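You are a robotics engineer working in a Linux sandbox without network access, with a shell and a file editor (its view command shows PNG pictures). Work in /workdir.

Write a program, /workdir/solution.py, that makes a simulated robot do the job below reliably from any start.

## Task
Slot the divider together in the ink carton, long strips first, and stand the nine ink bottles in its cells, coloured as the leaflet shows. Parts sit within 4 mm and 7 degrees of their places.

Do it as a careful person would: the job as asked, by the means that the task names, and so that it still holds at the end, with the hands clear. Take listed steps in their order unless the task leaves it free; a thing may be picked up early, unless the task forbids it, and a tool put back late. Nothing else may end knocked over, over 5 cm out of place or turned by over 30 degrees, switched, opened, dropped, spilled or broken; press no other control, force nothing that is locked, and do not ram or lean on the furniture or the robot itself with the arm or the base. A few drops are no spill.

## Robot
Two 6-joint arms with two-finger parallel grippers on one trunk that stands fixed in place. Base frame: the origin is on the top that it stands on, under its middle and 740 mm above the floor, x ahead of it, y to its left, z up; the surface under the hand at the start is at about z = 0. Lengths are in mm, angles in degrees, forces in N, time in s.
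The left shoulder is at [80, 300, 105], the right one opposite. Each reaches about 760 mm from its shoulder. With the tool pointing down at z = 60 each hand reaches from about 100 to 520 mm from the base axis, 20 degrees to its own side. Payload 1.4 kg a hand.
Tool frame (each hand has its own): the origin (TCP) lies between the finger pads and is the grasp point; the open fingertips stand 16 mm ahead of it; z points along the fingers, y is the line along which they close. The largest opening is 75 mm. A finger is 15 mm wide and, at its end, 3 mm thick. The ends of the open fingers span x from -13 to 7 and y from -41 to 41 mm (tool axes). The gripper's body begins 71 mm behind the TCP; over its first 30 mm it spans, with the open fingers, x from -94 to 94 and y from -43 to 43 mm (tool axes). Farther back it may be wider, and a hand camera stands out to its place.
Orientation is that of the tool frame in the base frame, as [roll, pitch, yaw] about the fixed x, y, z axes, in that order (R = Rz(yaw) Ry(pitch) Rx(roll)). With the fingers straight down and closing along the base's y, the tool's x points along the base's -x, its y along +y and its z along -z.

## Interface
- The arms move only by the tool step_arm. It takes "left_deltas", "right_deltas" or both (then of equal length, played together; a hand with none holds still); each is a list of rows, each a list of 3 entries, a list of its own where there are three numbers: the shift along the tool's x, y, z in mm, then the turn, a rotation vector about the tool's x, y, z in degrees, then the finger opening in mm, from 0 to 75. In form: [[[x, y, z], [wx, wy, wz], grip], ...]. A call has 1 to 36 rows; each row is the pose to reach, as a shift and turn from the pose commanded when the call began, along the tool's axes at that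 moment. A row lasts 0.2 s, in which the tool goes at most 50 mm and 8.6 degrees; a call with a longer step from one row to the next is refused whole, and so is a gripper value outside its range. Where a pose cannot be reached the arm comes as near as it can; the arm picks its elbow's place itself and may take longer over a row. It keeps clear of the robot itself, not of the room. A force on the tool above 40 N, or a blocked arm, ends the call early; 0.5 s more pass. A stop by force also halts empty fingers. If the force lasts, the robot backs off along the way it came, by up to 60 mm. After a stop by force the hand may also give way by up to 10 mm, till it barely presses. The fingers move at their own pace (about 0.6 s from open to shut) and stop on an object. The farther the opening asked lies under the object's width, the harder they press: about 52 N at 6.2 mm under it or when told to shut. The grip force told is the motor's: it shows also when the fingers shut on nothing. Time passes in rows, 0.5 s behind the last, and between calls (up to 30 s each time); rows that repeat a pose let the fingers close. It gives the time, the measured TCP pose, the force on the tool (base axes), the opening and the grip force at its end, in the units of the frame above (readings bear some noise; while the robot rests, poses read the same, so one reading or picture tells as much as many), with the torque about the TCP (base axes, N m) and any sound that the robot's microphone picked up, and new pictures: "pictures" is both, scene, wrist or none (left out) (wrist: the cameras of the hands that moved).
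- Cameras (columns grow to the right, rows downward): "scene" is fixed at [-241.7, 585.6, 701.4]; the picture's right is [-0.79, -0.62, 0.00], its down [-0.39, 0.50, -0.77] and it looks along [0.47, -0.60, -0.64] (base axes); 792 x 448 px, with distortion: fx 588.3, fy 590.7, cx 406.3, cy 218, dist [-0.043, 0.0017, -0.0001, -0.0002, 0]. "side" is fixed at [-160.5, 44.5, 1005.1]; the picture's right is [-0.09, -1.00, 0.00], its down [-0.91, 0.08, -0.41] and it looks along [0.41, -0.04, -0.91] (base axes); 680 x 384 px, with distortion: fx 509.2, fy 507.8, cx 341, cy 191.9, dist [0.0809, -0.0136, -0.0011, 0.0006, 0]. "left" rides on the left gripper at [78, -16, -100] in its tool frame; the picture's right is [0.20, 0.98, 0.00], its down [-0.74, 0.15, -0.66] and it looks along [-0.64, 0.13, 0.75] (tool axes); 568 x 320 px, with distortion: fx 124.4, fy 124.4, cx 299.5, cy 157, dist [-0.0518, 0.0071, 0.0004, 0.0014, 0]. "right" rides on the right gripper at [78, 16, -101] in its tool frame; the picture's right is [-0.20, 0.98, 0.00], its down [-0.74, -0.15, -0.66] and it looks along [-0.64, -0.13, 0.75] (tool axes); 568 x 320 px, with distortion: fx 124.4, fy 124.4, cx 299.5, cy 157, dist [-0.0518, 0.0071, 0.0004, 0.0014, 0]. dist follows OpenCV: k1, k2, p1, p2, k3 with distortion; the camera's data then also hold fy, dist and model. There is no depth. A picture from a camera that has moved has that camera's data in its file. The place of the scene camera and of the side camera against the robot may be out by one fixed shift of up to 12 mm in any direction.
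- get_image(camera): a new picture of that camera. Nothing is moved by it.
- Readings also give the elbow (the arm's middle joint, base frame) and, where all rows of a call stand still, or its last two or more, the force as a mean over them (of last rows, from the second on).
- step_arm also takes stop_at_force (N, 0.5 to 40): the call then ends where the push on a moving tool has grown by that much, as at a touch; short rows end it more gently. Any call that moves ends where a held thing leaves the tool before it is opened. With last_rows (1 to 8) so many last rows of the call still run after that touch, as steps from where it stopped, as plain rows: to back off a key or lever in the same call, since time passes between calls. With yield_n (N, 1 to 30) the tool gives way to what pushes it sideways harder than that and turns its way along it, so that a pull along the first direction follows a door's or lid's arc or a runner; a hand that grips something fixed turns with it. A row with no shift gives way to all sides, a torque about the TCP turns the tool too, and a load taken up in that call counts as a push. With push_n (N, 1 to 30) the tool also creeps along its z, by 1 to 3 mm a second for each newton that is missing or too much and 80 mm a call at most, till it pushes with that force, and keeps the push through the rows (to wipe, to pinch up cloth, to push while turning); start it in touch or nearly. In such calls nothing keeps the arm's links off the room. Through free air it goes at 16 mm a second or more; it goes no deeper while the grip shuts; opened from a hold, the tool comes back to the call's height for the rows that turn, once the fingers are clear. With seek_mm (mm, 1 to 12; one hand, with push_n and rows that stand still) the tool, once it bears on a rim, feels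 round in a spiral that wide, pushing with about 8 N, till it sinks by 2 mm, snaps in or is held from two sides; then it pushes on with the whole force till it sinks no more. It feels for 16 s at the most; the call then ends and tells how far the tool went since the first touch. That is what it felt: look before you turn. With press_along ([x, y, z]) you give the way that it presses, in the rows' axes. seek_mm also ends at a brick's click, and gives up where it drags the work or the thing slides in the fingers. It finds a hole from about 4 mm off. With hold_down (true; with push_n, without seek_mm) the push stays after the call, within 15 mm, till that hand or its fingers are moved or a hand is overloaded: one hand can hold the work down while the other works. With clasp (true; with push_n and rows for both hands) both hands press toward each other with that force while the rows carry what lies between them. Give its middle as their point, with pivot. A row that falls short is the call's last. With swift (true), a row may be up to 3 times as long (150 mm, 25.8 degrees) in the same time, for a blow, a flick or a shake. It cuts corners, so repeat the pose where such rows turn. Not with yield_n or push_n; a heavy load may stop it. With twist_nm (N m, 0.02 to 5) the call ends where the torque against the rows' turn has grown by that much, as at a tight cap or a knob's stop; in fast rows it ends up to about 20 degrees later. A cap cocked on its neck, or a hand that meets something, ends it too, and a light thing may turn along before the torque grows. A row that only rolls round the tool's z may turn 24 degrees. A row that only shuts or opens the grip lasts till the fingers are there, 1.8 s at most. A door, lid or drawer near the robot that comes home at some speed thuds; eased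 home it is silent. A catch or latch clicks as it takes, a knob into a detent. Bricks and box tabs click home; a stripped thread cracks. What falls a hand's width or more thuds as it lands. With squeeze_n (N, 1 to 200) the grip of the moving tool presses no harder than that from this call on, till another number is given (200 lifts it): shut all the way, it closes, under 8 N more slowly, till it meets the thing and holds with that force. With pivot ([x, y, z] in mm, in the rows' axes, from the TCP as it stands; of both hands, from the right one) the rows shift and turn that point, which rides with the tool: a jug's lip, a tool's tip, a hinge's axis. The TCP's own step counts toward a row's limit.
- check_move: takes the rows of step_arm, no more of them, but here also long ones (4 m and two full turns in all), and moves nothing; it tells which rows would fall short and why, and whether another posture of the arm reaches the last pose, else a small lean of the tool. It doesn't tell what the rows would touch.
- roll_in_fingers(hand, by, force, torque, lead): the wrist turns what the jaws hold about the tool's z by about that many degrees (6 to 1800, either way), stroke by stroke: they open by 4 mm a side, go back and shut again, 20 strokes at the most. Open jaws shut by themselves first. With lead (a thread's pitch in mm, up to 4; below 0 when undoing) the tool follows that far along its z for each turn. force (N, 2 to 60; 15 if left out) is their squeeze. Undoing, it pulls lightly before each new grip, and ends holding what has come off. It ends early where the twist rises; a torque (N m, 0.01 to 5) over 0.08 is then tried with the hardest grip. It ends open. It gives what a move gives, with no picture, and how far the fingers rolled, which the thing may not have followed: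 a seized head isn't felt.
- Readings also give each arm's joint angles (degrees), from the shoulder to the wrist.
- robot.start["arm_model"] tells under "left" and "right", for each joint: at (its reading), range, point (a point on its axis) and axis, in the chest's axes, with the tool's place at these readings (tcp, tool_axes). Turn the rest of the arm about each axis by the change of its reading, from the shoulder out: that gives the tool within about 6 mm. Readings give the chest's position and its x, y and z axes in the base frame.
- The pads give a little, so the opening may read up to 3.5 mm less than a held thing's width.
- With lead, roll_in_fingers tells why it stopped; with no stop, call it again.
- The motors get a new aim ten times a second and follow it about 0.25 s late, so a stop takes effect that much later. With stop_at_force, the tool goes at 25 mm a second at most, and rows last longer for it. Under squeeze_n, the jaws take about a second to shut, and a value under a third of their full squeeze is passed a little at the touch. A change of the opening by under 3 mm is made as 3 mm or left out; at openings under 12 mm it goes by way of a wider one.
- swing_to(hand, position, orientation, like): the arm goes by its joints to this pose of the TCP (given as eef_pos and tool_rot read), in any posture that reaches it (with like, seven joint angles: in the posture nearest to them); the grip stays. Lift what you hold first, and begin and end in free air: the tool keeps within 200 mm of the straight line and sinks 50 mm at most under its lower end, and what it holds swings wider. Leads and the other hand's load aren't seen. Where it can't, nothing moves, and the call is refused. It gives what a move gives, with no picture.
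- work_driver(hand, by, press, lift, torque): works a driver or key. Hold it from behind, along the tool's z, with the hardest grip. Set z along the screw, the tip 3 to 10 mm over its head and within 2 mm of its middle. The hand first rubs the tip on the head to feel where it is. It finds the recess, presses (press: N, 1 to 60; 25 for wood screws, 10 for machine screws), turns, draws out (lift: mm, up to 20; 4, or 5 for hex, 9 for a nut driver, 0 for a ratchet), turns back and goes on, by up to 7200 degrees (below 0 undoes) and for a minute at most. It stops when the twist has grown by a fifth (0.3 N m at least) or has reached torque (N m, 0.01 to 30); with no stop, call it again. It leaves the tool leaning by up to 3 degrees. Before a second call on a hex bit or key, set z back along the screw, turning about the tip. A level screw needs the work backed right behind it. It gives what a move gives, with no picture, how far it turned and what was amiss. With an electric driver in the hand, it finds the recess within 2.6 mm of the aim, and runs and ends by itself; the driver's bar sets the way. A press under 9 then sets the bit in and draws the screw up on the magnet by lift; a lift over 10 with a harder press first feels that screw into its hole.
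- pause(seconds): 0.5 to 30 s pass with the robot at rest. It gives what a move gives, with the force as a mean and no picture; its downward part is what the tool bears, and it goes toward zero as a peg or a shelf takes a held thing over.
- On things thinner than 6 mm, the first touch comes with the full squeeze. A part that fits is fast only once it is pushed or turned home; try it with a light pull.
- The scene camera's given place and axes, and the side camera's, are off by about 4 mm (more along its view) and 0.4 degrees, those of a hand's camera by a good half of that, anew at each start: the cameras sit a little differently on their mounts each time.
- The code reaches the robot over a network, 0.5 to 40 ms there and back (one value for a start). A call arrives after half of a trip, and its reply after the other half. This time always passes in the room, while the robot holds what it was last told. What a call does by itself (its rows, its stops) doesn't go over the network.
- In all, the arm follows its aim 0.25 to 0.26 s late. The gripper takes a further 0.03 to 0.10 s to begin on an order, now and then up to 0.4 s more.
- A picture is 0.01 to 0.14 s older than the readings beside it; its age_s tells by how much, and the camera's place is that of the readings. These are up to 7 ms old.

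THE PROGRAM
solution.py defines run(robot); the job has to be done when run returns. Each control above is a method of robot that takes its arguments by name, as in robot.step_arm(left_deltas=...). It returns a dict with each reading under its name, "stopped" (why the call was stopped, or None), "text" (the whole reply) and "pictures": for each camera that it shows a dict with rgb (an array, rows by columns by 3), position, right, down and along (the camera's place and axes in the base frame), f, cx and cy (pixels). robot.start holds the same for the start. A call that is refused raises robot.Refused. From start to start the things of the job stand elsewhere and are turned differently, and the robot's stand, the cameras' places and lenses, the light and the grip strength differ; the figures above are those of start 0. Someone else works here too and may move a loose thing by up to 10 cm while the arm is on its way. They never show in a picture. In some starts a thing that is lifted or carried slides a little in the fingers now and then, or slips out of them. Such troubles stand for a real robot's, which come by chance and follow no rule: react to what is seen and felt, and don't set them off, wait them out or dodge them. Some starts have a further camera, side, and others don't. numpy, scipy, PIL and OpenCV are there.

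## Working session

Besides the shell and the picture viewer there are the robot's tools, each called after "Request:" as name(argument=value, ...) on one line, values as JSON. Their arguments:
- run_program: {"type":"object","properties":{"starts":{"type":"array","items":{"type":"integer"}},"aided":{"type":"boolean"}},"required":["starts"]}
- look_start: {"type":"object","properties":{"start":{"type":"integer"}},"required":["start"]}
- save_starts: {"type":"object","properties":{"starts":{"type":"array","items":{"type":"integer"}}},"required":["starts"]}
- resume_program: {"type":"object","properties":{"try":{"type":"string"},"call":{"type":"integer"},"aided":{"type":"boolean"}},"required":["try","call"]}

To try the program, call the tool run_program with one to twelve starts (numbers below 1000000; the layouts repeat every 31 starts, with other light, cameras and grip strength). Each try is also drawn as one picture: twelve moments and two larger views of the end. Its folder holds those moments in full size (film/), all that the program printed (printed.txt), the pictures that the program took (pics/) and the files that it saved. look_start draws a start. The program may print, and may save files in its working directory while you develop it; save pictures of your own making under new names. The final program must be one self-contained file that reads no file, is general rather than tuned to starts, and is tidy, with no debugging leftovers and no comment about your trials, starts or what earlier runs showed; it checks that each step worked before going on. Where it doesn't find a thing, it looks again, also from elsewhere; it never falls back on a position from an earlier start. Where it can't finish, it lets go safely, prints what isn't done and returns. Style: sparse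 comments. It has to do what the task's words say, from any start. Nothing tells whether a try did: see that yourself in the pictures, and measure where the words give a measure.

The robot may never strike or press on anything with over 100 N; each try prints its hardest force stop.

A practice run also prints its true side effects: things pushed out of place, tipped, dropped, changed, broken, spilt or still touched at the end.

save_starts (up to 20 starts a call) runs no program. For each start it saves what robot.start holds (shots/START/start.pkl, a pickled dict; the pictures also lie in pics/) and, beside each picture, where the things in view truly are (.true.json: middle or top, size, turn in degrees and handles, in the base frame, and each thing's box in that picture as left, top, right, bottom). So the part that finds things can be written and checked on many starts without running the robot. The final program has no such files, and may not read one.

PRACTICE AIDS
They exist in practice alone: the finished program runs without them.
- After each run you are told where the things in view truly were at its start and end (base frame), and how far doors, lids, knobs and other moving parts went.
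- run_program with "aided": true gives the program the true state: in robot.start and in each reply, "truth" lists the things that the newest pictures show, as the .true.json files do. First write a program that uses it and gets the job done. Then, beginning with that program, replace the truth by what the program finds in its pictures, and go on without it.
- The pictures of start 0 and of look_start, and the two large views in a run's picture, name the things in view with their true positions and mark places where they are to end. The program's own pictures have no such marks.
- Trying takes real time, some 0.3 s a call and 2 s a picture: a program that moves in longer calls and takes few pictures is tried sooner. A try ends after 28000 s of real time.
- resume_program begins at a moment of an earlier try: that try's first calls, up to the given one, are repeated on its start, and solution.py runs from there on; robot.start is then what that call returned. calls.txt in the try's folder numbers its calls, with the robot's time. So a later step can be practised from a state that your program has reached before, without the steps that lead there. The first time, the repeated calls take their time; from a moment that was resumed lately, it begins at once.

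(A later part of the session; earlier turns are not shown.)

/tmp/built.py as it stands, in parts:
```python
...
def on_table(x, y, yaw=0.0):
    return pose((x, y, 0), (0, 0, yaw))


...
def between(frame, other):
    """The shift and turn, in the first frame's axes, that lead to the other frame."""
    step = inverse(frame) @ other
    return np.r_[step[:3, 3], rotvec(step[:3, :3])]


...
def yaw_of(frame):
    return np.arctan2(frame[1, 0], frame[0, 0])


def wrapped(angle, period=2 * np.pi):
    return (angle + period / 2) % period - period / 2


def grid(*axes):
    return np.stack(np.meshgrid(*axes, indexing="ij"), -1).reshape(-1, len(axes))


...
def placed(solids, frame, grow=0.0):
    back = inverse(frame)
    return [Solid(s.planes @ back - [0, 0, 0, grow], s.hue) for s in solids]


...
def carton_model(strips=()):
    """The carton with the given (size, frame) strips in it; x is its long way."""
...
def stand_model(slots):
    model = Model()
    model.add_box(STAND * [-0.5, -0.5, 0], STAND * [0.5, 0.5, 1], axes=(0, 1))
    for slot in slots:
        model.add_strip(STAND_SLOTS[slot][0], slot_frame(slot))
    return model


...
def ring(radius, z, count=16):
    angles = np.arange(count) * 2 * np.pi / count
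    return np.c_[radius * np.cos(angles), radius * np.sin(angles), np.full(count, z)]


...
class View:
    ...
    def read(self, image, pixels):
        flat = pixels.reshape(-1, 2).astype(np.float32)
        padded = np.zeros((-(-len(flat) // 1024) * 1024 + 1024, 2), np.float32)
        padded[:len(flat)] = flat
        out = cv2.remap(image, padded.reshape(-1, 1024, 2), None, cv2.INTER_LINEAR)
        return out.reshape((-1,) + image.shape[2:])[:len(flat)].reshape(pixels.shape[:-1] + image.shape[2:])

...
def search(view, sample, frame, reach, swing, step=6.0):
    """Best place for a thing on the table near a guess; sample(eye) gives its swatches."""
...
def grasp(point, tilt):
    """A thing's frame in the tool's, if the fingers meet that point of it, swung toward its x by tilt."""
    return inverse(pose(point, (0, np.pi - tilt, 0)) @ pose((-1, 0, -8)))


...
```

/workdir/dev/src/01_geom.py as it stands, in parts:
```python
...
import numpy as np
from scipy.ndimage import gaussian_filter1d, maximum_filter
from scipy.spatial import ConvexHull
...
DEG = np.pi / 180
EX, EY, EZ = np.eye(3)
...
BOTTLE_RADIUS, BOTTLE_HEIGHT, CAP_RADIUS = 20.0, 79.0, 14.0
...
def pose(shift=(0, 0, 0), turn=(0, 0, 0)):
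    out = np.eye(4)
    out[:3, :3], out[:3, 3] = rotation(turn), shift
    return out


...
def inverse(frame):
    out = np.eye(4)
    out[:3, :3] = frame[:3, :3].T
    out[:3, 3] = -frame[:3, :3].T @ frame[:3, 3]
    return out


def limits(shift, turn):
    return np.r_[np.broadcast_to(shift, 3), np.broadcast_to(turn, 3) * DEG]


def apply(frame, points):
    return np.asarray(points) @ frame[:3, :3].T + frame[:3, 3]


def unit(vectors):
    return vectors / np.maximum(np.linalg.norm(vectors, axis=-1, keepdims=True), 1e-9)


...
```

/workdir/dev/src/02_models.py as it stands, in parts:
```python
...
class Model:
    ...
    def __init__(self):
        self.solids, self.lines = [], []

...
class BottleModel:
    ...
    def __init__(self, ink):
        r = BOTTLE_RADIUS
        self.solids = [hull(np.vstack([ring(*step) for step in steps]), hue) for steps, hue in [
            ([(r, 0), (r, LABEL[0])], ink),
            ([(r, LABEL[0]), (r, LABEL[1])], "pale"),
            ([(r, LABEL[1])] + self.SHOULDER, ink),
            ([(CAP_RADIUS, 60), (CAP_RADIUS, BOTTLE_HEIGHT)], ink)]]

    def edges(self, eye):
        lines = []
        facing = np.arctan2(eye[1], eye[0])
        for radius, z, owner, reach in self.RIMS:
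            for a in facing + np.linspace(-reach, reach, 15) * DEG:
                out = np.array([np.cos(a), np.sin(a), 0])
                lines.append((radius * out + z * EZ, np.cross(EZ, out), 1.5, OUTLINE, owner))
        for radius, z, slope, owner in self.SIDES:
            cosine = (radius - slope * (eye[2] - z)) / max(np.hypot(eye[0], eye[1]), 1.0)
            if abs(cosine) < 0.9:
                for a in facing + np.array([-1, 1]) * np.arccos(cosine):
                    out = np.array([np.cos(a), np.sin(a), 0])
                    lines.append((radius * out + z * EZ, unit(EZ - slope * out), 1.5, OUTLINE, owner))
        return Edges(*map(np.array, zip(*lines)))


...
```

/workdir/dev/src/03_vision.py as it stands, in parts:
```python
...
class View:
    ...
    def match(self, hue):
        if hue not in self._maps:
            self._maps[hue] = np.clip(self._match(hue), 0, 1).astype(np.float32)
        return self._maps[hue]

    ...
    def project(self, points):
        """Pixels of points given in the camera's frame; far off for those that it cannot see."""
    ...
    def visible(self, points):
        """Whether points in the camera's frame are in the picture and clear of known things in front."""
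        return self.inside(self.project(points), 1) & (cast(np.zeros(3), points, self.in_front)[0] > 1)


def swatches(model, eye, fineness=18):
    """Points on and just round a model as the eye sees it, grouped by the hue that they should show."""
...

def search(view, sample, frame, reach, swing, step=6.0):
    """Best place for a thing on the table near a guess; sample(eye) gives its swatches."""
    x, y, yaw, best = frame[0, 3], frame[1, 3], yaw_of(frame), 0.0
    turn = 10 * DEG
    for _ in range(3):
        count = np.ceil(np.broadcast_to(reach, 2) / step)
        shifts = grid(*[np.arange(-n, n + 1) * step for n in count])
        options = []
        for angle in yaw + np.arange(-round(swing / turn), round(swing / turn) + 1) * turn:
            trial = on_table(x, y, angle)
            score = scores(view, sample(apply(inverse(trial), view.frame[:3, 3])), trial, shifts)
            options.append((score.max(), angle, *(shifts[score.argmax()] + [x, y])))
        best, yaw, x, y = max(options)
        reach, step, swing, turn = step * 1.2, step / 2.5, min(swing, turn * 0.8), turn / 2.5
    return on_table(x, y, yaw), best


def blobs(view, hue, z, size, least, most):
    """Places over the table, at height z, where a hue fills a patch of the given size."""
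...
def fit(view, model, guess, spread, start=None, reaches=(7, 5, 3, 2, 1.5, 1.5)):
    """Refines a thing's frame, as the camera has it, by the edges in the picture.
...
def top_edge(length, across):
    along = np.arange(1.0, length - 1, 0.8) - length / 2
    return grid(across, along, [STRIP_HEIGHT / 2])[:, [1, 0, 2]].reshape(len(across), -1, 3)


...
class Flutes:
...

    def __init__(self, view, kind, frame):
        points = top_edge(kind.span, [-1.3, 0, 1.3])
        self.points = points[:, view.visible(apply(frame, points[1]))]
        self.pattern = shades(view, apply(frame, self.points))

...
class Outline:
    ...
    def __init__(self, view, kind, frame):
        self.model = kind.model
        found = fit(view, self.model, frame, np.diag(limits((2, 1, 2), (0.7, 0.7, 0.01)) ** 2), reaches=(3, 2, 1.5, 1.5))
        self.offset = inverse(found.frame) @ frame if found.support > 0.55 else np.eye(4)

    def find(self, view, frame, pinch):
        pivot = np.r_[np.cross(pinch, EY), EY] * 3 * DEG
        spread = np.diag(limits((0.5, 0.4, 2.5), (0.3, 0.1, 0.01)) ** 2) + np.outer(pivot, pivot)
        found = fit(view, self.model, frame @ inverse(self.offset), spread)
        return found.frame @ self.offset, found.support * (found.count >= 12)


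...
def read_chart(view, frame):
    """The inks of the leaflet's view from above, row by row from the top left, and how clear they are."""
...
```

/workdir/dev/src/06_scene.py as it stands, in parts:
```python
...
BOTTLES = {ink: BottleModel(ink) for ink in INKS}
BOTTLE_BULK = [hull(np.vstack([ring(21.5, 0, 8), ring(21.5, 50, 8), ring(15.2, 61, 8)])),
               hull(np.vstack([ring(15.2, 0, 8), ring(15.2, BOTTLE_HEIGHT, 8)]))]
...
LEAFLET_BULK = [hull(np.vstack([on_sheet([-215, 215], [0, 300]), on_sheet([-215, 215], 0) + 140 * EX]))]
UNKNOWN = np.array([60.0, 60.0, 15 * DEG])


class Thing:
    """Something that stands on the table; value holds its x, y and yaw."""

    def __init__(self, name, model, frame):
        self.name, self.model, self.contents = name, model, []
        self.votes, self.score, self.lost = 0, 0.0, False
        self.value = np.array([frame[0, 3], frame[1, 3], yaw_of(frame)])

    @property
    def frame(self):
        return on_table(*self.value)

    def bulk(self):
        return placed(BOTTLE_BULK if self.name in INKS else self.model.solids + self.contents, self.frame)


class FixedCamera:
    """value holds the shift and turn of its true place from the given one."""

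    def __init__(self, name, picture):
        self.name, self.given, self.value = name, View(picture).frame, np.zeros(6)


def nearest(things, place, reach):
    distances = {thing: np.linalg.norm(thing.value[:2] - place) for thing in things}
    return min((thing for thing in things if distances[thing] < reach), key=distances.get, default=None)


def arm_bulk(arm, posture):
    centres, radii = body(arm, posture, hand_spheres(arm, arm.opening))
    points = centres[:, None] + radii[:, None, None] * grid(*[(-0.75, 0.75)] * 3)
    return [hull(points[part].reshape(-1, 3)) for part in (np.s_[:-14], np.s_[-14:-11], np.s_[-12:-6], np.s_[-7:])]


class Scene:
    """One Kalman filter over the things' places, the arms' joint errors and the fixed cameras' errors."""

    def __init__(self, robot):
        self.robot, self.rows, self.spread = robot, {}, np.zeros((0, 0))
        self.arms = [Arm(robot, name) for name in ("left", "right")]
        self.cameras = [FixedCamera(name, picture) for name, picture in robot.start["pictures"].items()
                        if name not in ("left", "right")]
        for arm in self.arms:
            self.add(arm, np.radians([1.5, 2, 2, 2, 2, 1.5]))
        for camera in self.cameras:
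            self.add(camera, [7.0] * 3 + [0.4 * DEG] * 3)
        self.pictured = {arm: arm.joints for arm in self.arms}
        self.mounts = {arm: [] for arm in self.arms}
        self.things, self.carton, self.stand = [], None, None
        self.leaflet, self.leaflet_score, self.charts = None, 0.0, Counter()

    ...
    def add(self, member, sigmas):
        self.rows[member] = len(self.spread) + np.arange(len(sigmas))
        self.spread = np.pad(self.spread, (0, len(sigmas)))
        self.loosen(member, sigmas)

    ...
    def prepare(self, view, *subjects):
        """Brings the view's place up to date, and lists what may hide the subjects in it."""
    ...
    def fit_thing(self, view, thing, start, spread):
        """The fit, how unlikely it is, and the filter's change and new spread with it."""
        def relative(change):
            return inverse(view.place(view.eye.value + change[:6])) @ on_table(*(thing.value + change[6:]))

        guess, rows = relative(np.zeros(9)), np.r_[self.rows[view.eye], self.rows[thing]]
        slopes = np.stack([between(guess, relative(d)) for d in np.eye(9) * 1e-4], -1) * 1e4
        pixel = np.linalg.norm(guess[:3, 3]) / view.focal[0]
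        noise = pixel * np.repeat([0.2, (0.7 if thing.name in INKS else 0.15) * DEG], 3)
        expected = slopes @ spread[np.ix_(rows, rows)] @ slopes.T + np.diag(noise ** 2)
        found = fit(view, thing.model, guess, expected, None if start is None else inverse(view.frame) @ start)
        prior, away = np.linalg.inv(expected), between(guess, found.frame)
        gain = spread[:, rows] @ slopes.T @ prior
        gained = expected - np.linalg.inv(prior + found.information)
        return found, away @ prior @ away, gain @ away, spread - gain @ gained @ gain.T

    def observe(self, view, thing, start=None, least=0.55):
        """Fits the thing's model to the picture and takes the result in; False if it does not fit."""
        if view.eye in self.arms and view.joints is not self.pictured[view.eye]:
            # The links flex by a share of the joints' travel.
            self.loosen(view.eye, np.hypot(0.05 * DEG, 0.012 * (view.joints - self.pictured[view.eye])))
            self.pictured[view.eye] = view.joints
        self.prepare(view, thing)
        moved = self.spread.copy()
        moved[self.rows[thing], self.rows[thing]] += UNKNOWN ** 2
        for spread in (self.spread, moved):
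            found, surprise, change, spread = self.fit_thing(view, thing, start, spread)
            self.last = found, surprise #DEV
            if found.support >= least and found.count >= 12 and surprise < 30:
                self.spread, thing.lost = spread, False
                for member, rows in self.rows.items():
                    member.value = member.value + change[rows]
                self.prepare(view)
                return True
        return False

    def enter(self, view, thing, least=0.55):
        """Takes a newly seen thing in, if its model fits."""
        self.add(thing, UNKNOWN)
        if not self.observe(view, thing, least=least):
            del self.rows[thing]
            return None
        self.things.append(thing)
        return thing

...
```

View /workdir/start0/pics/000_scene.png

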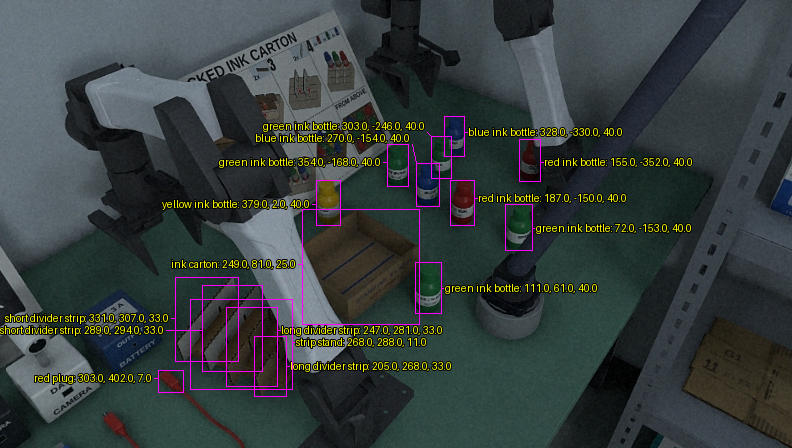

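View /workdir/runs/018_start5/film.png

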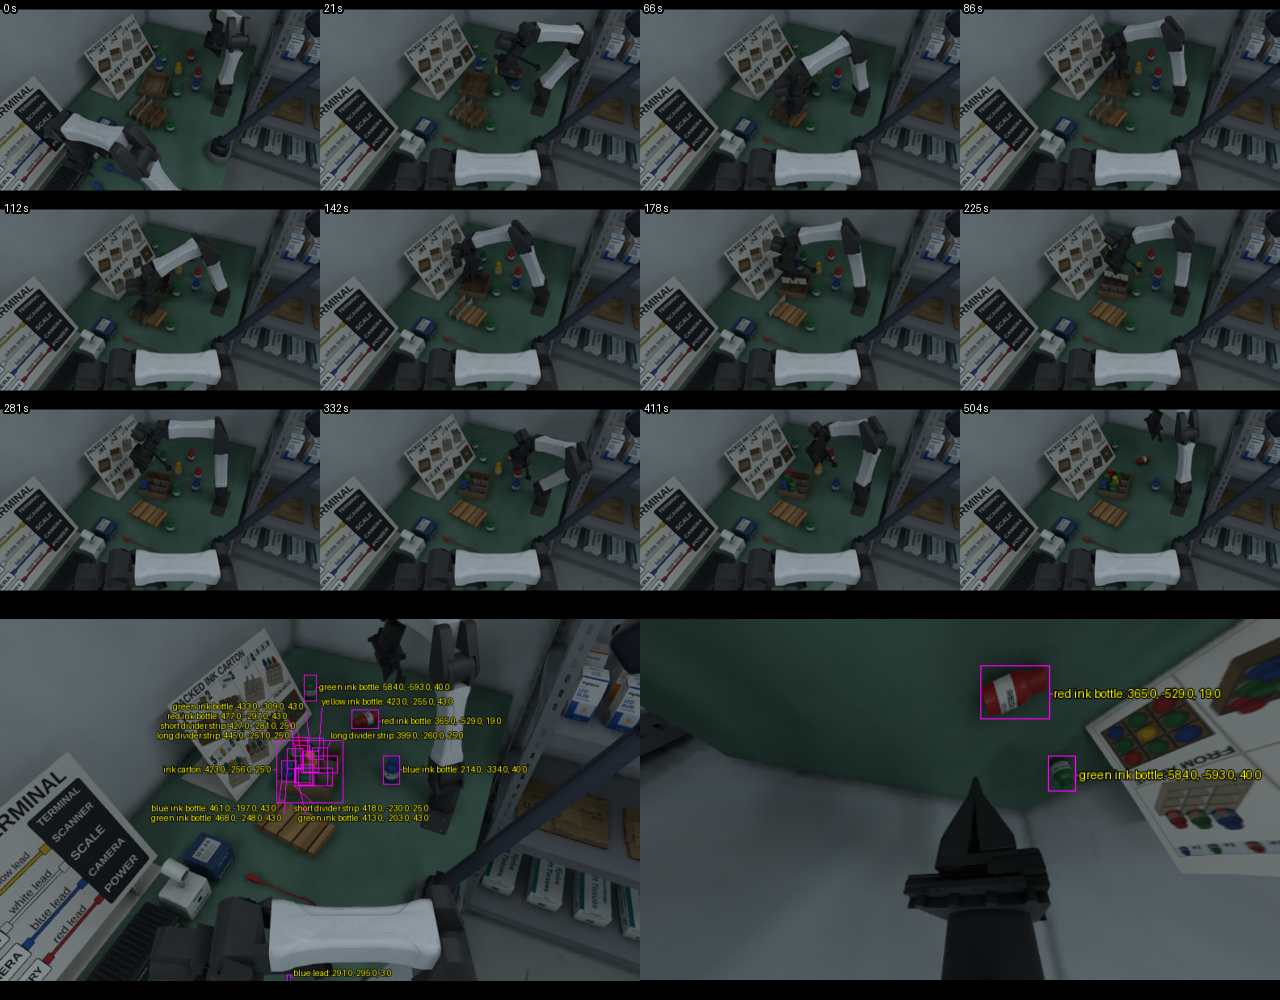

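```bash
cd /workdir/runs; grep -v "go#" 018_start5/trace.txt | tail -60 | head -32; grep -c SLID 01[678]*/trace.txt; cat 018_start5/printed.txt
```

```text
 585   pic 110 held 0.85 0.9 0.0 -0.5 0.1 -0.7 -0.0 w 27.0 
 594   pic 111 held 0.96 -0.3 -0.1 0.3 -0.0 0.2 0.0 w 27.0 
 594   pic 111 carton out 3.2 sup 0.96 n 88 surp 1 at 441.1 -248.1 -77.9 | rel 52.1 1.3 96.1 -0.0 0.3 74.7 | true-est -0.3 -0.4 -0.6 tilt 1
 597   pic 112 held 0.93 0.4 -0.0 -0.2 -0.0 -0.3 -0.0 w 27.0 
 597   pic 112 carton out 1.8 sup 0.81 n 84 surp 2 at 441.2 -248.0 -78.3 | rel 50.7 -0.9 55.7 12.0 -9.0 75.1 | true-est -0.8 0.6 0.9 tilt 13
 599     steer 0.9 -1.2 0.0 0.1 -0.2 -0.0 0.0
 600     steer 0.7 0.1 1.3 -0.8 0.3 0.1 -0.2
 601   pic 113 held 0.80 0.1 -0.1 0.1 -0.0 -0.1 -0.0 w 27.0 
 601   pic 113 carton out 0.6 sup 0.80 n 80 surp 1 at 440.8 -248.1 -78.2 | rel 51.9 4.7 45.2 12.7 -9.3 74.3 | true-est -1.3 -0.7 -0.4 tilt 14
 601     depths 5.9 -4.2
 601     steer 0.9 0.5 1.3 -1.1 0.3 -0.1 -0.3
 610   pic 114 held 0.88 -0.6 0.1 0.4 -0.0 0.5 0.0 w 27.0 
 611   pic 114 carton out 0.8 sup 0.90 n 91 surp 1 at 440.8 -248.7 -78.1 | rel 53.7 -3.8 33.5 0.6 -0.4 74.3 | true-est -0.8 -1.0 -1.0 tilt 1
 611     depths 12.7 12.3
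 614   pic 115 held 0.92 -0.7 -0.1 0.0 0.0 0.5 0.0 w 27.0 
 614   pic 115 carton out 0.8 sup 0.78 n 85 surp 1 at 441.3 -248.4 -78.2 | rel 54.5 0.8 4.6 -0.0 0.0 75.2 | true-est -0.5 -0.2 -0.1 tilt 0
 614     depths 41.4 41.5
 617     grip (36.0,) 36.0
 620   pic 116 carton out 2.2 sup 0.85 n 86 surp 2 at 440.9 -249.1 -78.0 | rel l(-0.2 -24.3 25.0)4 s(-26.5 -0.4 25.0)0 l(-1.1 22.5 25.0)0 s(25.3 -0.4 25.0)0
 620 CHECK 9.7 29.0 1.5 -0.2 1.6
 622 PLAN red call 339 right cost 1.1 tilt 22 x -2 pick -45 place 90 way [-0. -1. -0.] angle 9
 625   pic 117 red out 1.6 sup 0.98 n 50 surp 1 at 351.8 -571.3 -1.3 | rel 0.2 -3.7 90.0 -0.2 -0.2 -46.5
 627   pic 118 red out 1.3 sup 0.96 n 55 surp 3 at 352.5 -571.9 -1.4 | rel -0.2 2.0 21.8 0.0 -0.1 -44.6
 627     steer 0.6 -1.6 1.2 1.8 0.1 -0.1 0.4
 629   pic 119 red out 1.0 sup 0.98 n 56 surp 4 at 352.9 -572.5 -1.4 | rel 0.3 -0.5 1.5 -0.3 -0.2 -45.3
 629     steer 0.7 0.0 -0.2 -0.9 -0.2 0.0 -0.3
 631     grip (0.0,) 26.7
 632   pic 120 held 1.00 0.3 -0.0 -0.0 0.0 -0.4 -0.0 w 26.7 
 635    call 351 STOPPED stopped in row 6 (right hand): the held thing left the tool; the commanded pose is now the measured one
 635 NOTE stopped in row 6 (right hand): the held thing left the tool; the commanded pose is now the measured one
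 635 Traceback (most recent call last):
  File "/workdir/dev/wrap.py", line 88, in main
016_start0/trace.txt:0
016_start13/trace.txt:0
016_start20/trace.txt:0
016_start6/trace.txt:0
017_start1/trace.txt:8
017_start2/trace.txt:4
017_start3/trace.txt:12
017_start4/trace.txt:4
017_start5/trace.txt:1
017_start7/trace.txt:5
017_start8/trace.txt:4
017_start9/trace.txt:22
018_start1/trace.txt:3
018_start10/trace.txt:7
018_start11/trace.txt:6
018_start3/trace.txt:20
018_start5/trace.txt:2
018_start7/trace.txt:5
lib.Failed: stopped in row 6 (right hand): the held thing left the tool; the commanded pose is now the measured one
real time 635 s, 120 pictures
```

```bash
cd /workdir/runs; cat > ../dev/slides.py <<'E'
import sys,glob,re
for pre in sys.argv[1:]:
  for d in sorted(glob.glob('/workdir/runs/'+pre+'*')):
    try: L=open(d+'/trace.txt').read().split('\n')
    except: continue
    out=[];kind=None;k=0;n={'s':0,'b':0}
    for l in L:
        if 'PLAN' in l: kind=l.split()[2]; k=0
        m=re.search(r'held (\S+) (\S+) (\S+) (\S+) (\S+) (\S+) (\S+) w',l)
        if m and kind:
            v=list(map(float,m.groups())); k+=1
            if k==1: n['s' if kind in('long','short') else 'b']+=1
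            if v[0]>0.55 and max(abs(x) for x in v[1:])>2.2: out.append('%s@%d(%.0f,%.0f,%.0f°)'%(kind[:3],k,v[1],v[3],v[5]))
        if 'STOPPED' in l and 'left the tool' in l: out.append('DROP %s@%d'%(kind,k))
    print(d.split('/')[-1],n['s'],n['b'],' '.join(out))
E
python3 ../dev/slides.py 013 014 015 016 017 018
```

```text
014_start0 0 0 
015_start0 0 0 
015_start13 0 0 DROP green@0
016_start0 0 0 
016_start13 0 0 
016_start20 0 0 
016_start6 0 0 
017_start1 3 0 sho@4(-1,1,9°) sho@7(-2,1,9°) sho@15(1,4,-3°)
017_start2 4 3 sho@4(-4,2,10°) sho@2(-0,-4,-2°) red@1(1,-2,-1°) red@10(1,-2,-0°)
017_start3 4 4 sho@4(-4,2,10°) sho@4(-4,2,8°) sho@7(-4,2,9°) gre@3(-1,2,-0°)
017_start4 4 3 lon@2(-0,-3,-0°) sho@4(-3,2,10°) sho@4(-4,2,10°) sho@5(1,-2,-1°) sho@7(-3,1,10°)
017_start5 3 0 sho@30(-3,1,9°)
017_start7 4 3 sho@2(-1,-6,-0°) blu@1(-2,-7,-1°)
017_start8 3 0 sho@4(-3,2,9°) sho@7(-3,2,9°) sho@8(6,-0,-3°) sho@10(-1,3,24°)
017_start9 4 8 sho@4(-4,2,9°) sho@4(-4,2,10°) red@1(-2,-1,-0°) yel@1(3,-2,-2°) gre@4(1,-2,1°) gre@7(2,-3,1°) gre@8(-2,3,-0°) gre@10(2,-4,1°) gre@11(-2,4,-1°) gre@13(2,-3,1°) gre@14(-2,2,-0°)
018_start1 4 9 
018_start10 4 9 
018_start11 4 9 
018_start3 4 8 
018_start5 4 7 gre@6(-2,1,2°) yel@3(0,-3,-0°) DROP red@1
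018_start7 4 7 DROP red@1
```

```bash
cd /workdir/runs; grep -v "go#" 018_start3/trace.txt | grep -n "NOTE" | head; grep -v "go#" 018_start3/trace.txt | awk '/PLAN/{n++} n==12' | cut -c1-170 | head -40
```

```text
333: 692 NOTE the carton is no longer there
349: 812 NOTE the carton is no longer there
365: 939 NOTE the carton is no longer there
381:1054 NOTE the carton is no longer there
396:1165 NOTE second edge caught
409:1187 NOTE the carton is no longer there
425:1303 NOTE the carton is no longer there
441:1411 NOTE the carton is no longer there
457:1516 NOTE the carton is no longer there
 654 PLAN green call 363 right cost 2.9 tilt 42 x -5 pick -30 place -75 way [-0. -1. -0.] angle 9
 657   pic 123 green out 7.4 sup 0.85 n 45 surp 4 at 562.3 -570.4 1.7 | rel -2.6 -3.6 85.1 0.1 0.5 -30.6
 659   pic 124 green out 1.3 sup 0.95 n 58 surp 5 at 562.5 -570.7 1.7 | rel 0.1 4.6 26.0 -0.1 -0.2 -29.2
 660     steer 0.2 0.7 0.7 -0.3 -0.4 -0.3 -0.5
 661   pic 125 green out 1.3 sup 0.85 n 50 surp 8 at 562.1 -571.0 1.5 | rel 2.5 1.3 3.2 -0.4 -0.2 -29.3
 662     steer 0.7 -0.2 -0.0 0.8 -0.5 0.0 -0.1
 664     grip (0.0,) 26.8
 664   pic 126 held 0.79 0.7 0.0 -0.2 0.0 -0.7 -0.0 w 26.8 
 674   pic 127 held 0.71 -0.4 -0.1 0.0 0.0 0.4 0.0 w 26.8 
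 674   pic 127 carton out 2.1 sup 0.97 n 52 surp 1 at 376.3 -245.5 81.9 | rel 0.0 -44.6 98.8 0.1 0.2 -75.2 | true-est 0.2 1.5 0.7 tilt 0
 677   pic 128 held 0.76 -0.4 0.1 0.1 0.0 0.3 0.0 w 26.8 
 677   pic 128 carton out 2.8 sup 0.97 n 48 surp 6 at 374.6 -245.6 82.0 | rel 0.6 -44.0 56.7 7.2 6.4 -74.2 | true-est -0.3 2.9 1.3 tilt 9
 677     steer 0.7 0.9 0.4 -1.2 -0.6 0.4 0.6
 679     steer 0.7 -1.4 -0.6 -0.3 0.0 -0.0 0.2
 680   pic 129 held 0.61 -0.8 0.0 -0.0 -0.0 0.6 0.0 w 26.8 
 680   pic 129 carton out 1.4 sup 0.97 n 39 surp 3 at 374.2 -246.0 82.1 | rel -0.6 -42.4 48.8 7.6 6.0 -74.7 | true-est -0.9 3.0 -0.8 tilt 9
 680     depths 4.3 -5.9
 680     steer 0.7 -1.3 -0.3 0.6 -0.0 0.4 0.1
 686   pic 130 held 0.61 -0.5 0.1 0.0 -0.0 0.4 -0.0 w 26.8 
 686   pic 130 carton out 1.7 sup 0.85 n 18 surp 1 at 373.9 -245.8 81.9 | rel -2.4 -49.8 36.8 0.2 1.3 -74.6 | true-est -0.3 1.8 0.7 tilt 1
 686     depths 13.5 8.9
 690   pic 131 held 0.00 0.2 -0.0 0.8 0.0 -0.2 -0.0 w 26.8 SLID
 692 NOTE the carton is no longer there
 785 SURVEY [ 375.82 -245.3    82.04] [ 317.54  -40.19 -108.88] [ 545.6  -250.88] [('bgrgygrgb', 1.4)] b2(273,-449)0.93
 793   pic 146 held 0.71 1.3 -0.1 -0.0 0.0 -1.1 -0.0 w 26.8 
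 793   pic 146 carton out 2.9 sup 0.95 n 62 surp 2 at 376.1 -245.0 82.3 | rel 0.3 -44.5 92.3 0.3 -0.5 -76.2 | true-est 0.5 0.2 2.2 tilt 1
 796   pic 147 held 0.78 -0.2 0.1 0.1 0.0 0.1 0.0 w 26.8 
 796   pic 147 carton out 2.7 sup 0.97 n 49 surp 5 at 374.7 -244.9 82.3 | rel 0.7 -47.0 59.1 6.9 5.1 -74.9 | true-est -0.5 2.2 0.7 tilt 8
 797     steer 0.8 1.0 -0.0 1.0 0.1 -0.0 -0.0
 800     steer 2.3 0.2 -0.4 2.7 0.1 -0.3 -0.1
 801   pic 148 held 0.57 -0.6 -0.0 0.0 0.0 0.5 0.0 w 26.8 SLID
 801   pic 148 carton out 1.6 sup 1.00 n 48 surp 7 at 375.2 -245.3 82.4 | rel -0.3 -42.7 49.5 7.6 5.9 -75.0 | true-est 0.2 0.4 2.5 tilt 8
 801     depths 3.6 -6.6
 801     steer 1.0 -1.1 0.0 1.4 0.1 0.3 -0.2
 807   pic 149 held 0.56 -0.6 0.1 -0.0 -0.0 0.5 -0.0 w 26.8 SLID
 807   pic 149 carton out 1.7 sup 0.94 n 16 surp 1 at 374.6 -245.1 82.4 | rel -1.1 -50.0 38.2 0.5 0.8 -75.1 | true-est -0.2 2.1 0.3 tilt 0
 807     depths 12.1 7.6
 811   pic 150 held 0.00 -0.1 -0.0 0.1 0.0 0.1 0.0 w 26.8 SLID
 812 NOTE the carton is no longer there
 907 SURVEY [ 375.77 -245.26   82.07] [ 317.42  -40.26 -108.98] [ 545.6  -250.88] [('bgrgygrgb', 1.4)] b2(273,-449)0.93
```

```bash
cd /workdir/runs; python3 -c "
import cv2
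a=cv2.imread('018_start5/film/11_504s.png'); print(a.shape)
"; ls 018_start5/pics | tail -4; cat ../shots/0/pics/*scene.true.json | head -c 1500
```

```text
(400, 640, 3)
385_right.json
385_right.png
389_right.json
389_right.png
{"time_s": 0.0, "things": [{"name": "ink carton", "centre": [249.0, 81.0, 25.0], "size": [163.0, 145.0, 50.0], "yaw": -94.0, "tilt": 0, "foot_top_z": [0.0, 50.0], "box": [302, 209, 419, 324]}, {"name": "long divider strip", "centre": [205.0, 268.0, 33.0], "size": [153.0, 4.0, 42.0], "yaw": -73.0, "tilt": 0, "foot_top_z": [12.0, 54.0], "box": [254, 336, 286, 396]}, {"name": "short divider strip", "centre": [289.0, 294.0, 33.0], "size": [135.0, 4.0, 42.0], "yaw": -73.0, "tilt": 0, "foot_top_z": [12.0, 54.0], "box": [202, 285, 262, 371]}, {"name": "long divider strip", "centre": [247.0, 281.0, 33.0], "size": [153.0, 4.0, 42.0], "yaw": -73.0, "tilt": 0, "foot_top_z": [12.0, 54.0], "box": [226, 307, 277, 386]}, {"name": "short divider strip", "centre": [331.0, 307.0, 33.0], "size": [135.0, 4.0, 42.0], "yaw": -73.0, "tilt": 0, "foot_top_z": [12.0, 54.0], "box": [175, 277, 238, 361]}, {"name": "red ink bottle", "centre": [155.0, -352.0, 40.0], "size": [40.0, 40.0, 79.0], "yaw": 166.0, "tilt": 0, "foot_top_z": [0.0, 79.0], "box": [519, 139, 540, 181]}, {"name": "green ink bottle", "centre": [111.0, 61.0, 40.0], "size": [40.0, 40.0, 79.0], "yaw": -39.0, "tilt": 0, "foot_top_z": [0.0, 79.0], "box": [415, 262, 441, 313]}, {"name": "blue ink bottle", "centre": [270.0, -154.0, 40.0], "size": [40.0, 40.0, 79.0], "yaw": 172.0, "tilt": 0, "foot_top_z": [0.0, 79.0], "box": [416, 163, 439, 206]}, {"name": "green ink bottle", "centre": [354.0, -168.0, 40.0], "size": [40.0, 40.0, 79.0], "yaw": -
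```

```bash
cd /workdir/dev; cp -r src src_bak3; python3 - <<'E'
import re
def sub(path, old, new, count=1):
    s=open(path).read()
    assert s.count(old)>=1, (path, old)
    assert count!=1 or s.count(old)==1, (path, old, s.count(old))
    open(path,'w').write(s.replace(old,new))
sub('src/01_geom.py','from scipy.ndimage import gaussian_filter1d, maximum_filter','from scipy.ndimage import distance_transform_edt, gaussian_filter1d, maximum_filter')
sub('src/02_models.py','''            for a in facing + np.linspace(-reach, reach, 15) * DEG:
''','''            for a in facing + np.linspace(-reach, reach, 15) * DEG + np.pi * (eye[2] < z < 1):
''')
# trackers hold their own frame
sub('src/03_vision.py','''    def __init__(self, view, kind, frame):
        points = top_edge(kind.span, [-1.3, 0, 1.3])
''','''    def __init__(self, view, kind, frame):
        points = top_edge(kind.span, [-1.3, 0, 1.3])
''')
sub('src/03_vision.py','''        self.model = kind.model
        found = fit(view, self.model, frame, np.diag(limits((2, 1, 2), (0.7, 0.7, 0.01)) ** 2), reaches=(3, 2, 1.5, 1.5))
        self.offset = inverse(found.frame) @ frame if found.support > 0.55 else np.eye(4)
''','''        self.model = kind.model
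        found = fit(view, self.model, frame, np.diag(limits((2, 1, 2), (0.7, 0.7, 0.01)) ** 2), reaches=(3, 2, 1.5, 1.5))
        # The outline tells the distance poorly, so that is partly kept as it was before the grasp.
        before, after = (apply(each, BOTTLE_HEIGHT / 2 * EZ) for each in (frame, found.frame))
        self.offset = pose(0.6 * unit(before) * (unit(before) @ (before - after)) * (found.support > 0.55))
''')
sub('src/03_vision.py','''        found = fit(view, self.model, frame @ inverse(self.offset), spread)
        return found.frame @ self.offset, found.support * (found.count >= 12)
''','''        found = fit(view, self.model, inverse(self.offset) @ frame, spread)
        return self.offset @ found.frame, found.support * (found.count >= 12)
''')
E
grep -n "class Outline" -A 22 src/03_vision.py
```

```text
310:class Outline:
311-    """A held bottle's outline; it tells how the bottle has slid between the fingers."""
312-
313-    def __init__(self, view, kind, frame):
314-        self.model = kind.model
315-        found = fit(view, self.model, frame, np.diag(limits((2, 1, 2), (0.7, 0.7, 0.01)) ** 2), reaches=(3, 2, 1.5, 1.5))
316-        # The outline tells the distance poorly, so that is partly kept as it was before the grasp.
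317-        before, after = (apply(each, BOTTLE_HEIGHT / 2 * EZ) for each in (frame, found.frame))
318-        self.offset = pose(0.6 * unit(before) * (unit(before) @ (before - after)) * (found.support > 0.55))
319-
320-    def find(self, view, frame, pinch):
321-        pivot = np.r_[np.cross(pinch, EY), EY] * 3 * DEG
322-        spread = np.diag(limits((0.5, 0.4, 2.5), (0.3, 0.1, 0.01)) ** 2) + np.outer(pivot, pivot)
323-        found = fit(view, self.model, inverse(self.offset) @ frame, spread)
324-        return self.offset @ found.frame, found.support * (found.count >= 12)
325-
326-
327-def on_sheet(right, up):
328-    """Points of the leaflet; its origin is the middle of its lower edge, and x points behind it."""
329-    right, up = grid(np.atleast_1d(right), np.atleast_1d(up)).T
330-    return np.c_[up * np.sin(SHEET_LEAN), -right, up * np.cos(SHEET_LEAN)]
331-
332-
```

```bash
cd /workdir/dev; python3 - <<'E'
def sub(path, old, new):
    s=open(path).read()
    assert s.count(old)==1, (path, old, s.count(old))
    open(path,'w').write(s.replace(old,new))
p='src/06_scene.py'
sub(p,'''UNKNOWN = np.array([60.0, 60.0, 15 * DEG])


class Thing:
    """Something that stands on the table; value holds its x, y and yaw."""

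    def __init__(self, name, model, frame):
        self.name, self.model, self.contents = name, model, []
        self.votes, self.score, self.lost = 0, 0.0, False
        self.value = np.array([frame[0, 3], frame[1, 3], yaw_of(frame)])

    @property
    def frame(self):
        return on_table(*self.value)

    def bulk(self):
        return placed(BOTTLE_BULK if self.name in INKS else self.model.solids + self.contents, self.frame)
''','''

class Thing:
    """Something that stands on the table; value holds its x, y and yaw.

    doubt is how far off these may be when it is first seen, and jitter how far they may creep between looks.
    """

    doubt, jitter = np.array([60, 60, 15 * DEG]), np.array([1, 1, 0.5 * DEG])

    def __init__(self, name, model, value):
        self.name, self.model, self.value, self.contents = name, model, np.array(value, float), []
        self.votes, self.score, self.lost = 0, 0.0, False

    @property
    def frame(self):
        return self.frame_at(self.value)

    @property
    def round(self):
        return self.name in INKS

    def frame_at(self, value):
        return on_table(*value)

    def bulk(self):
        return placed(BOTTLE_BULK if self.name in INKS else self.model.solids + self.contents, self.frame)

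    def seek(self, view, reach, swing, step=6.0):
        """The value near its own that the picture suits best, and how well."""
        attitude = self.frame_at(np.r_[0, 0, 0, self.value[3:]])

        def sample(eye):
            groups = swatches(self.model, apply(inverse(attitude), eye))
            return {hue: apply(attitude, points) for hue, points in groups.items()}

        place, score = search(view, sample, self.value[:3], reach, 0 if self.round else swing, step)
        return np.r_[place, self.value[3:]], score


class Fallen(Thing):
    """A bottle that does not stand; value holds its middle's x and y, its cap's heading, its height and its slope."""

    round = False
    doubt, jitter = np.array([60, 60, 15 * DEG, 0.5, 0.5 * DEG]), np.array([1.5, 1.5, DEG, 0.2, 0.2 * DEG])

    def frame_at(self, value):
        x, y, heading, height, slope = value
        return on_table(x, y, heading) @ pose(height * EZ, (np.pi / 2 - slope) * EY) @ pose(-BOTTLE_HEIGHT / 2 * EZ)


def standing(ink, place):
    return Thing(ink, BOTTLES[ink], [*place, 0])


def lying(ink, place, heading):
    return Fallen(ink, BOTTLES[ink], [*place, heading, BOTTLE_RADIUS, 0])
''')
sub(p,'''        self.things, self.carton, self.stand = [], None, None
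''','''        self.things, self.carton, self.stand, self.views, self.upset = [], None, None, [], False
''')
sub(p,'''            return inverse(view.place(view.eye.value + change[:6])) @ on_table(*(thing.value + change[6:]))

        guess, rows = relative(np.zeros(9)), np.r_[self.rows[view.eye], self.rows[thing]]
        slopes = np.stack([between(guess, relative(d)) for d in np.eye(9) * 1e-4], -1) * 1e4
''','''            return inverse(view.place(view.eye.value + change[:6])) @ thing.frame_at(thing.value + change[6:])

        rows = np.r_[self.rows[view.eye], self.rows[thing]]
        guess = relative(np.zeros(len(rows)))
        slopes = np.stack([between(guess, relative(d)) for d in np.eye(len(rows)) * 1e-4], -1) * 1e4
''')
sub(p,'''        found = fit(view, thing.model, guess, expected, None if start is None else inverse(view.frame) @ start)
''','''        found = fit(view, thing.model, guess, expected, inverse(view.frame) @ thing.frame_at(start))
''')
sub(p,'''    def observe(self, view, thing, start=None, least=0.55):''','''    def observe(self, view, thing, start, least):''')
sub(p,'''+= UNKNOWN ** 2''','''+= thing.doubt ** 2''')
s=open(p).read()
i=s.index('    def enter(self, view, thing')
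s=s[:i]+'''    def enter(self, view, thing, least):
        """Takes a newly seen thing in, if its model fits."""
        self.add(thing, thing.doubt)
        if not self.observe(view, thing, thing.value, least):
            del self.rows[thing]
            return False
        self.things.append(thing)
        return True

    def forget(self, thing):
        self.things = [other for other in self.things if other is not thing]

    def discover(self, views, name, model, swing, least):
        """Takes the carton or the stand in from the view that shows it best."""
        options = []
        for view in views:
            self.prepare(view)
            for place in blobs(view, "card", 30, 110, 0.3, 3):
                pixel = np.linalg.norm(view.frame[:3, 3] - [*place, 0]) / view.focal[0]
                if pixel < 4.5 and not nearest([thing for thing in (self.carton, self.stand) if thing], place, 100):
                    thing = Thing(name, model, [*place, 0])
                    thing.value, score = thing.seek(view, 45, swing, 9.0)
                    options.append((score - 0.03 * pixel, view, thing))
        for score, view, thing in sorted(options, key=lambda option: -option[0]):
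            if score > 0.56 and self.enter(view, thing, least):
                return thing
        return None

    def locate(self, view, thing, reaches):
        """Looks for a known thing in ever wider rounds about its place, and takes it in if it is there."""
        for reach in reaches:
            self.prepare(view, thing)
            start, score = thing.seek(view, reach, reach / 3 * DEG) if reach else (thing.value, 1.0)
            if score > 0.5 and self.observe(view, thing, start, 0.62 if thing is self.carton else 0.55):
                return True
        return False

    def spot_leaflet(self, view):
        view.frame, view.in_front = view.place(view.eye.value), []
        place, score = search(view, leaflet_swatches, (480, -80, 0), (170, 480), 10 * DEG, 8.0)
        chart, margin = read_chart(view, on_table(*place))
        margin *= max(Counter(chart).values()) < 7
        if score + 0.15 * margin > max(self.leaflet_score, 0.75):
            self.leaflet, self.leaflet_score = on_table(*place), score + 0.15 * margin
        if score > 0.6 and margin > 0.1:
            self.charts[chart] += margin

    def identify(self, view, ink, place):
        """The bottle that best explains a patch of ink which shows over this place."""
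        best = standing(ink, place)
        best.value, best.score = best.seek(view, 36, 0)
        self.last_scores = best.score, 0 #DEV
        if self.upset and best.score < 0.9:
            eye = view.frame[:3, 3]
            other = lying(ink, place + (place - eye[:2]) * 35 / (eye[2] - 60), 0)
            other.value, other.score = other.seek(view, 36, np.pi)
            self.last_scores = best.score, other.score #DEV
            if other.score > best.score + 0.03:
                return other
        return best

    def spot_bottles(self, view):
        """Finds the bottles in view, and drops those that are plainly no longer there."""
        seen = []
        for ink in INKS:
            self.prepare(view)
            for place in blobs(view, ink, 60, 30, 0.4, 10):
                known = [bottle for bottle in self.bottles if bottle.name == ink]
                self.prepare(view, nearest([bottle for bottle in known if bottle not in seen], place, 80))
                if self.in_carton(place) or not view.visible(apply(inverse(view.frame), [(*place, 60)])).all():
                    continue
                found = self.identify(view, ink, place)
                bottle = nearest(known, found.value[:2], 38)
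                if found.score < 0.55 or bottle in seen:
                    continue
                if bottle and bottle.round == found.round and abs(wrapped(found.value[2] - bottle.value[2])) < 0.5:
                    found.value[2] = bottle.value[2] + wrapped(found.value[2] - bottle.value[2])
                    if self.observe(view, bottle, found.value, 0.5):
                        bottle.score = max(bottle.score, found.score)
                        seen.append(bottle)
                elif found.score > max(0.66, bottle.score if bottle else 0):
                    things = self.things
                    self.forget(bottle)
                    if self.enter(view, found, 0.55):
                        seen.append(found)
                    else:
                        self.things = things
        for bottle in self.bottles:
            bottle.votes = min(bottle.votes + (bottle in seen), 2) - 2 * (bottle not in seen and self.absent(view, bottle))
            if bottle.votes <= 0:
                self.forget(bottle)

    def in_carton(self, place):
        return self.carton and (abs(apply(inverse(self.carton.frame), [*place, 0])) < CARTON / 2).all()

    def absent(self, view, bottle):
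        """Whether the view shows the bottle's place well, and none of its ink there."""
        self.prepare(view, bottle)
        points = apply(inverse(view.frame) @ bottle.frame, np.vstack([ring(8, z, 4) for z in (50, 62, 74)]))
        clear = view.visible(points).all() and np.linalg.norm(points[0]) < 3.5 * view.focal[0]
        return clear and view.read(view.match(bottle.name), view.project(points)).mean() < 0.15

    def digest(self, views):
        self.views += views
        if not self.chart_known:
            for view in views:
                self.spot_leaflet(view)
        self.carton = self.carton or self.discover(views, "carton", carton_model(), 90 * DEG, 0.8)
        self.stand = self.stand or self.discover(views, "stand", stand_model(range(4)), 180 * DEG, 0.6)
        for view in views:
            for thing in filter(None, (self.carton, self.stand)):
                self.locate(view, thing, (120 if thing.lost else 60,))
            self.spot_bottles(view)

    def spots(self, arm):
        """Places in the arm's reach where the last survey showed bare table, the roomiest first."""
        xs, ys = np.arange(-40, 640, 10.0), np.arange(-800, 600, 10.0)
        places, votes = grid(xs, ys), 0.0
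        for view in self.views:
            self.prepare(view)
            points = apply(inverse(view.frame), np.c_[places, np.zeros(len(places))])
            votes += view.visible(points) * (view.read(view.match("table"), view.project(points)) - 0.5)
        room = 10 * distance_transform_edt((votes > 0).reshape(len(xs), len(ys))).ravel()
        awkward = abs(np.linalg.norm(places - arm.points[0, :2], axis=1) - 340)
        chosen = []
        for k in np.argsort(0.3 * awkward - np.minimum(room, 120)):
            if room[k] > 45 and awkward[k] < 150 and all(np.linalg.norm(places[k] - other) > 70 for other in chosen):
                chosen.append(places[k])
        self.last_room = room.reshape(len(xs), len(ys)) #DEV
        return chosen[:10]
'''
open(p,'w').write(s)
p='src/03_vision.py'
sub(p,'''def search(view, sample, frame, reach, swing, step=6.0):
    """Best place for a thing on the table near a guess; sample(eye) gives its swatches."""
    x, y, yaw, best = frame[0, 3], frame[1, 3], yaw_of(frame), 0.0
    turn = 10 * DEG
''','''def search(view, sample, guess, reach, swing, step):
    """The best x, y and yaw for a thing on the table near a guess; sample(eye) gives its swatches."""
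    (x, y, yaw), best, turn = guess, 0.0, 10 * DEG
''')
sub(p,'''    return on_table(x, y, yaw), best
''','''    return np.array([x, y, yaw]), best
''')
E
grep -n "yaw_of" src/*.py
```

```text
src/01_geom.py:87:def yaw_of(frame):
```

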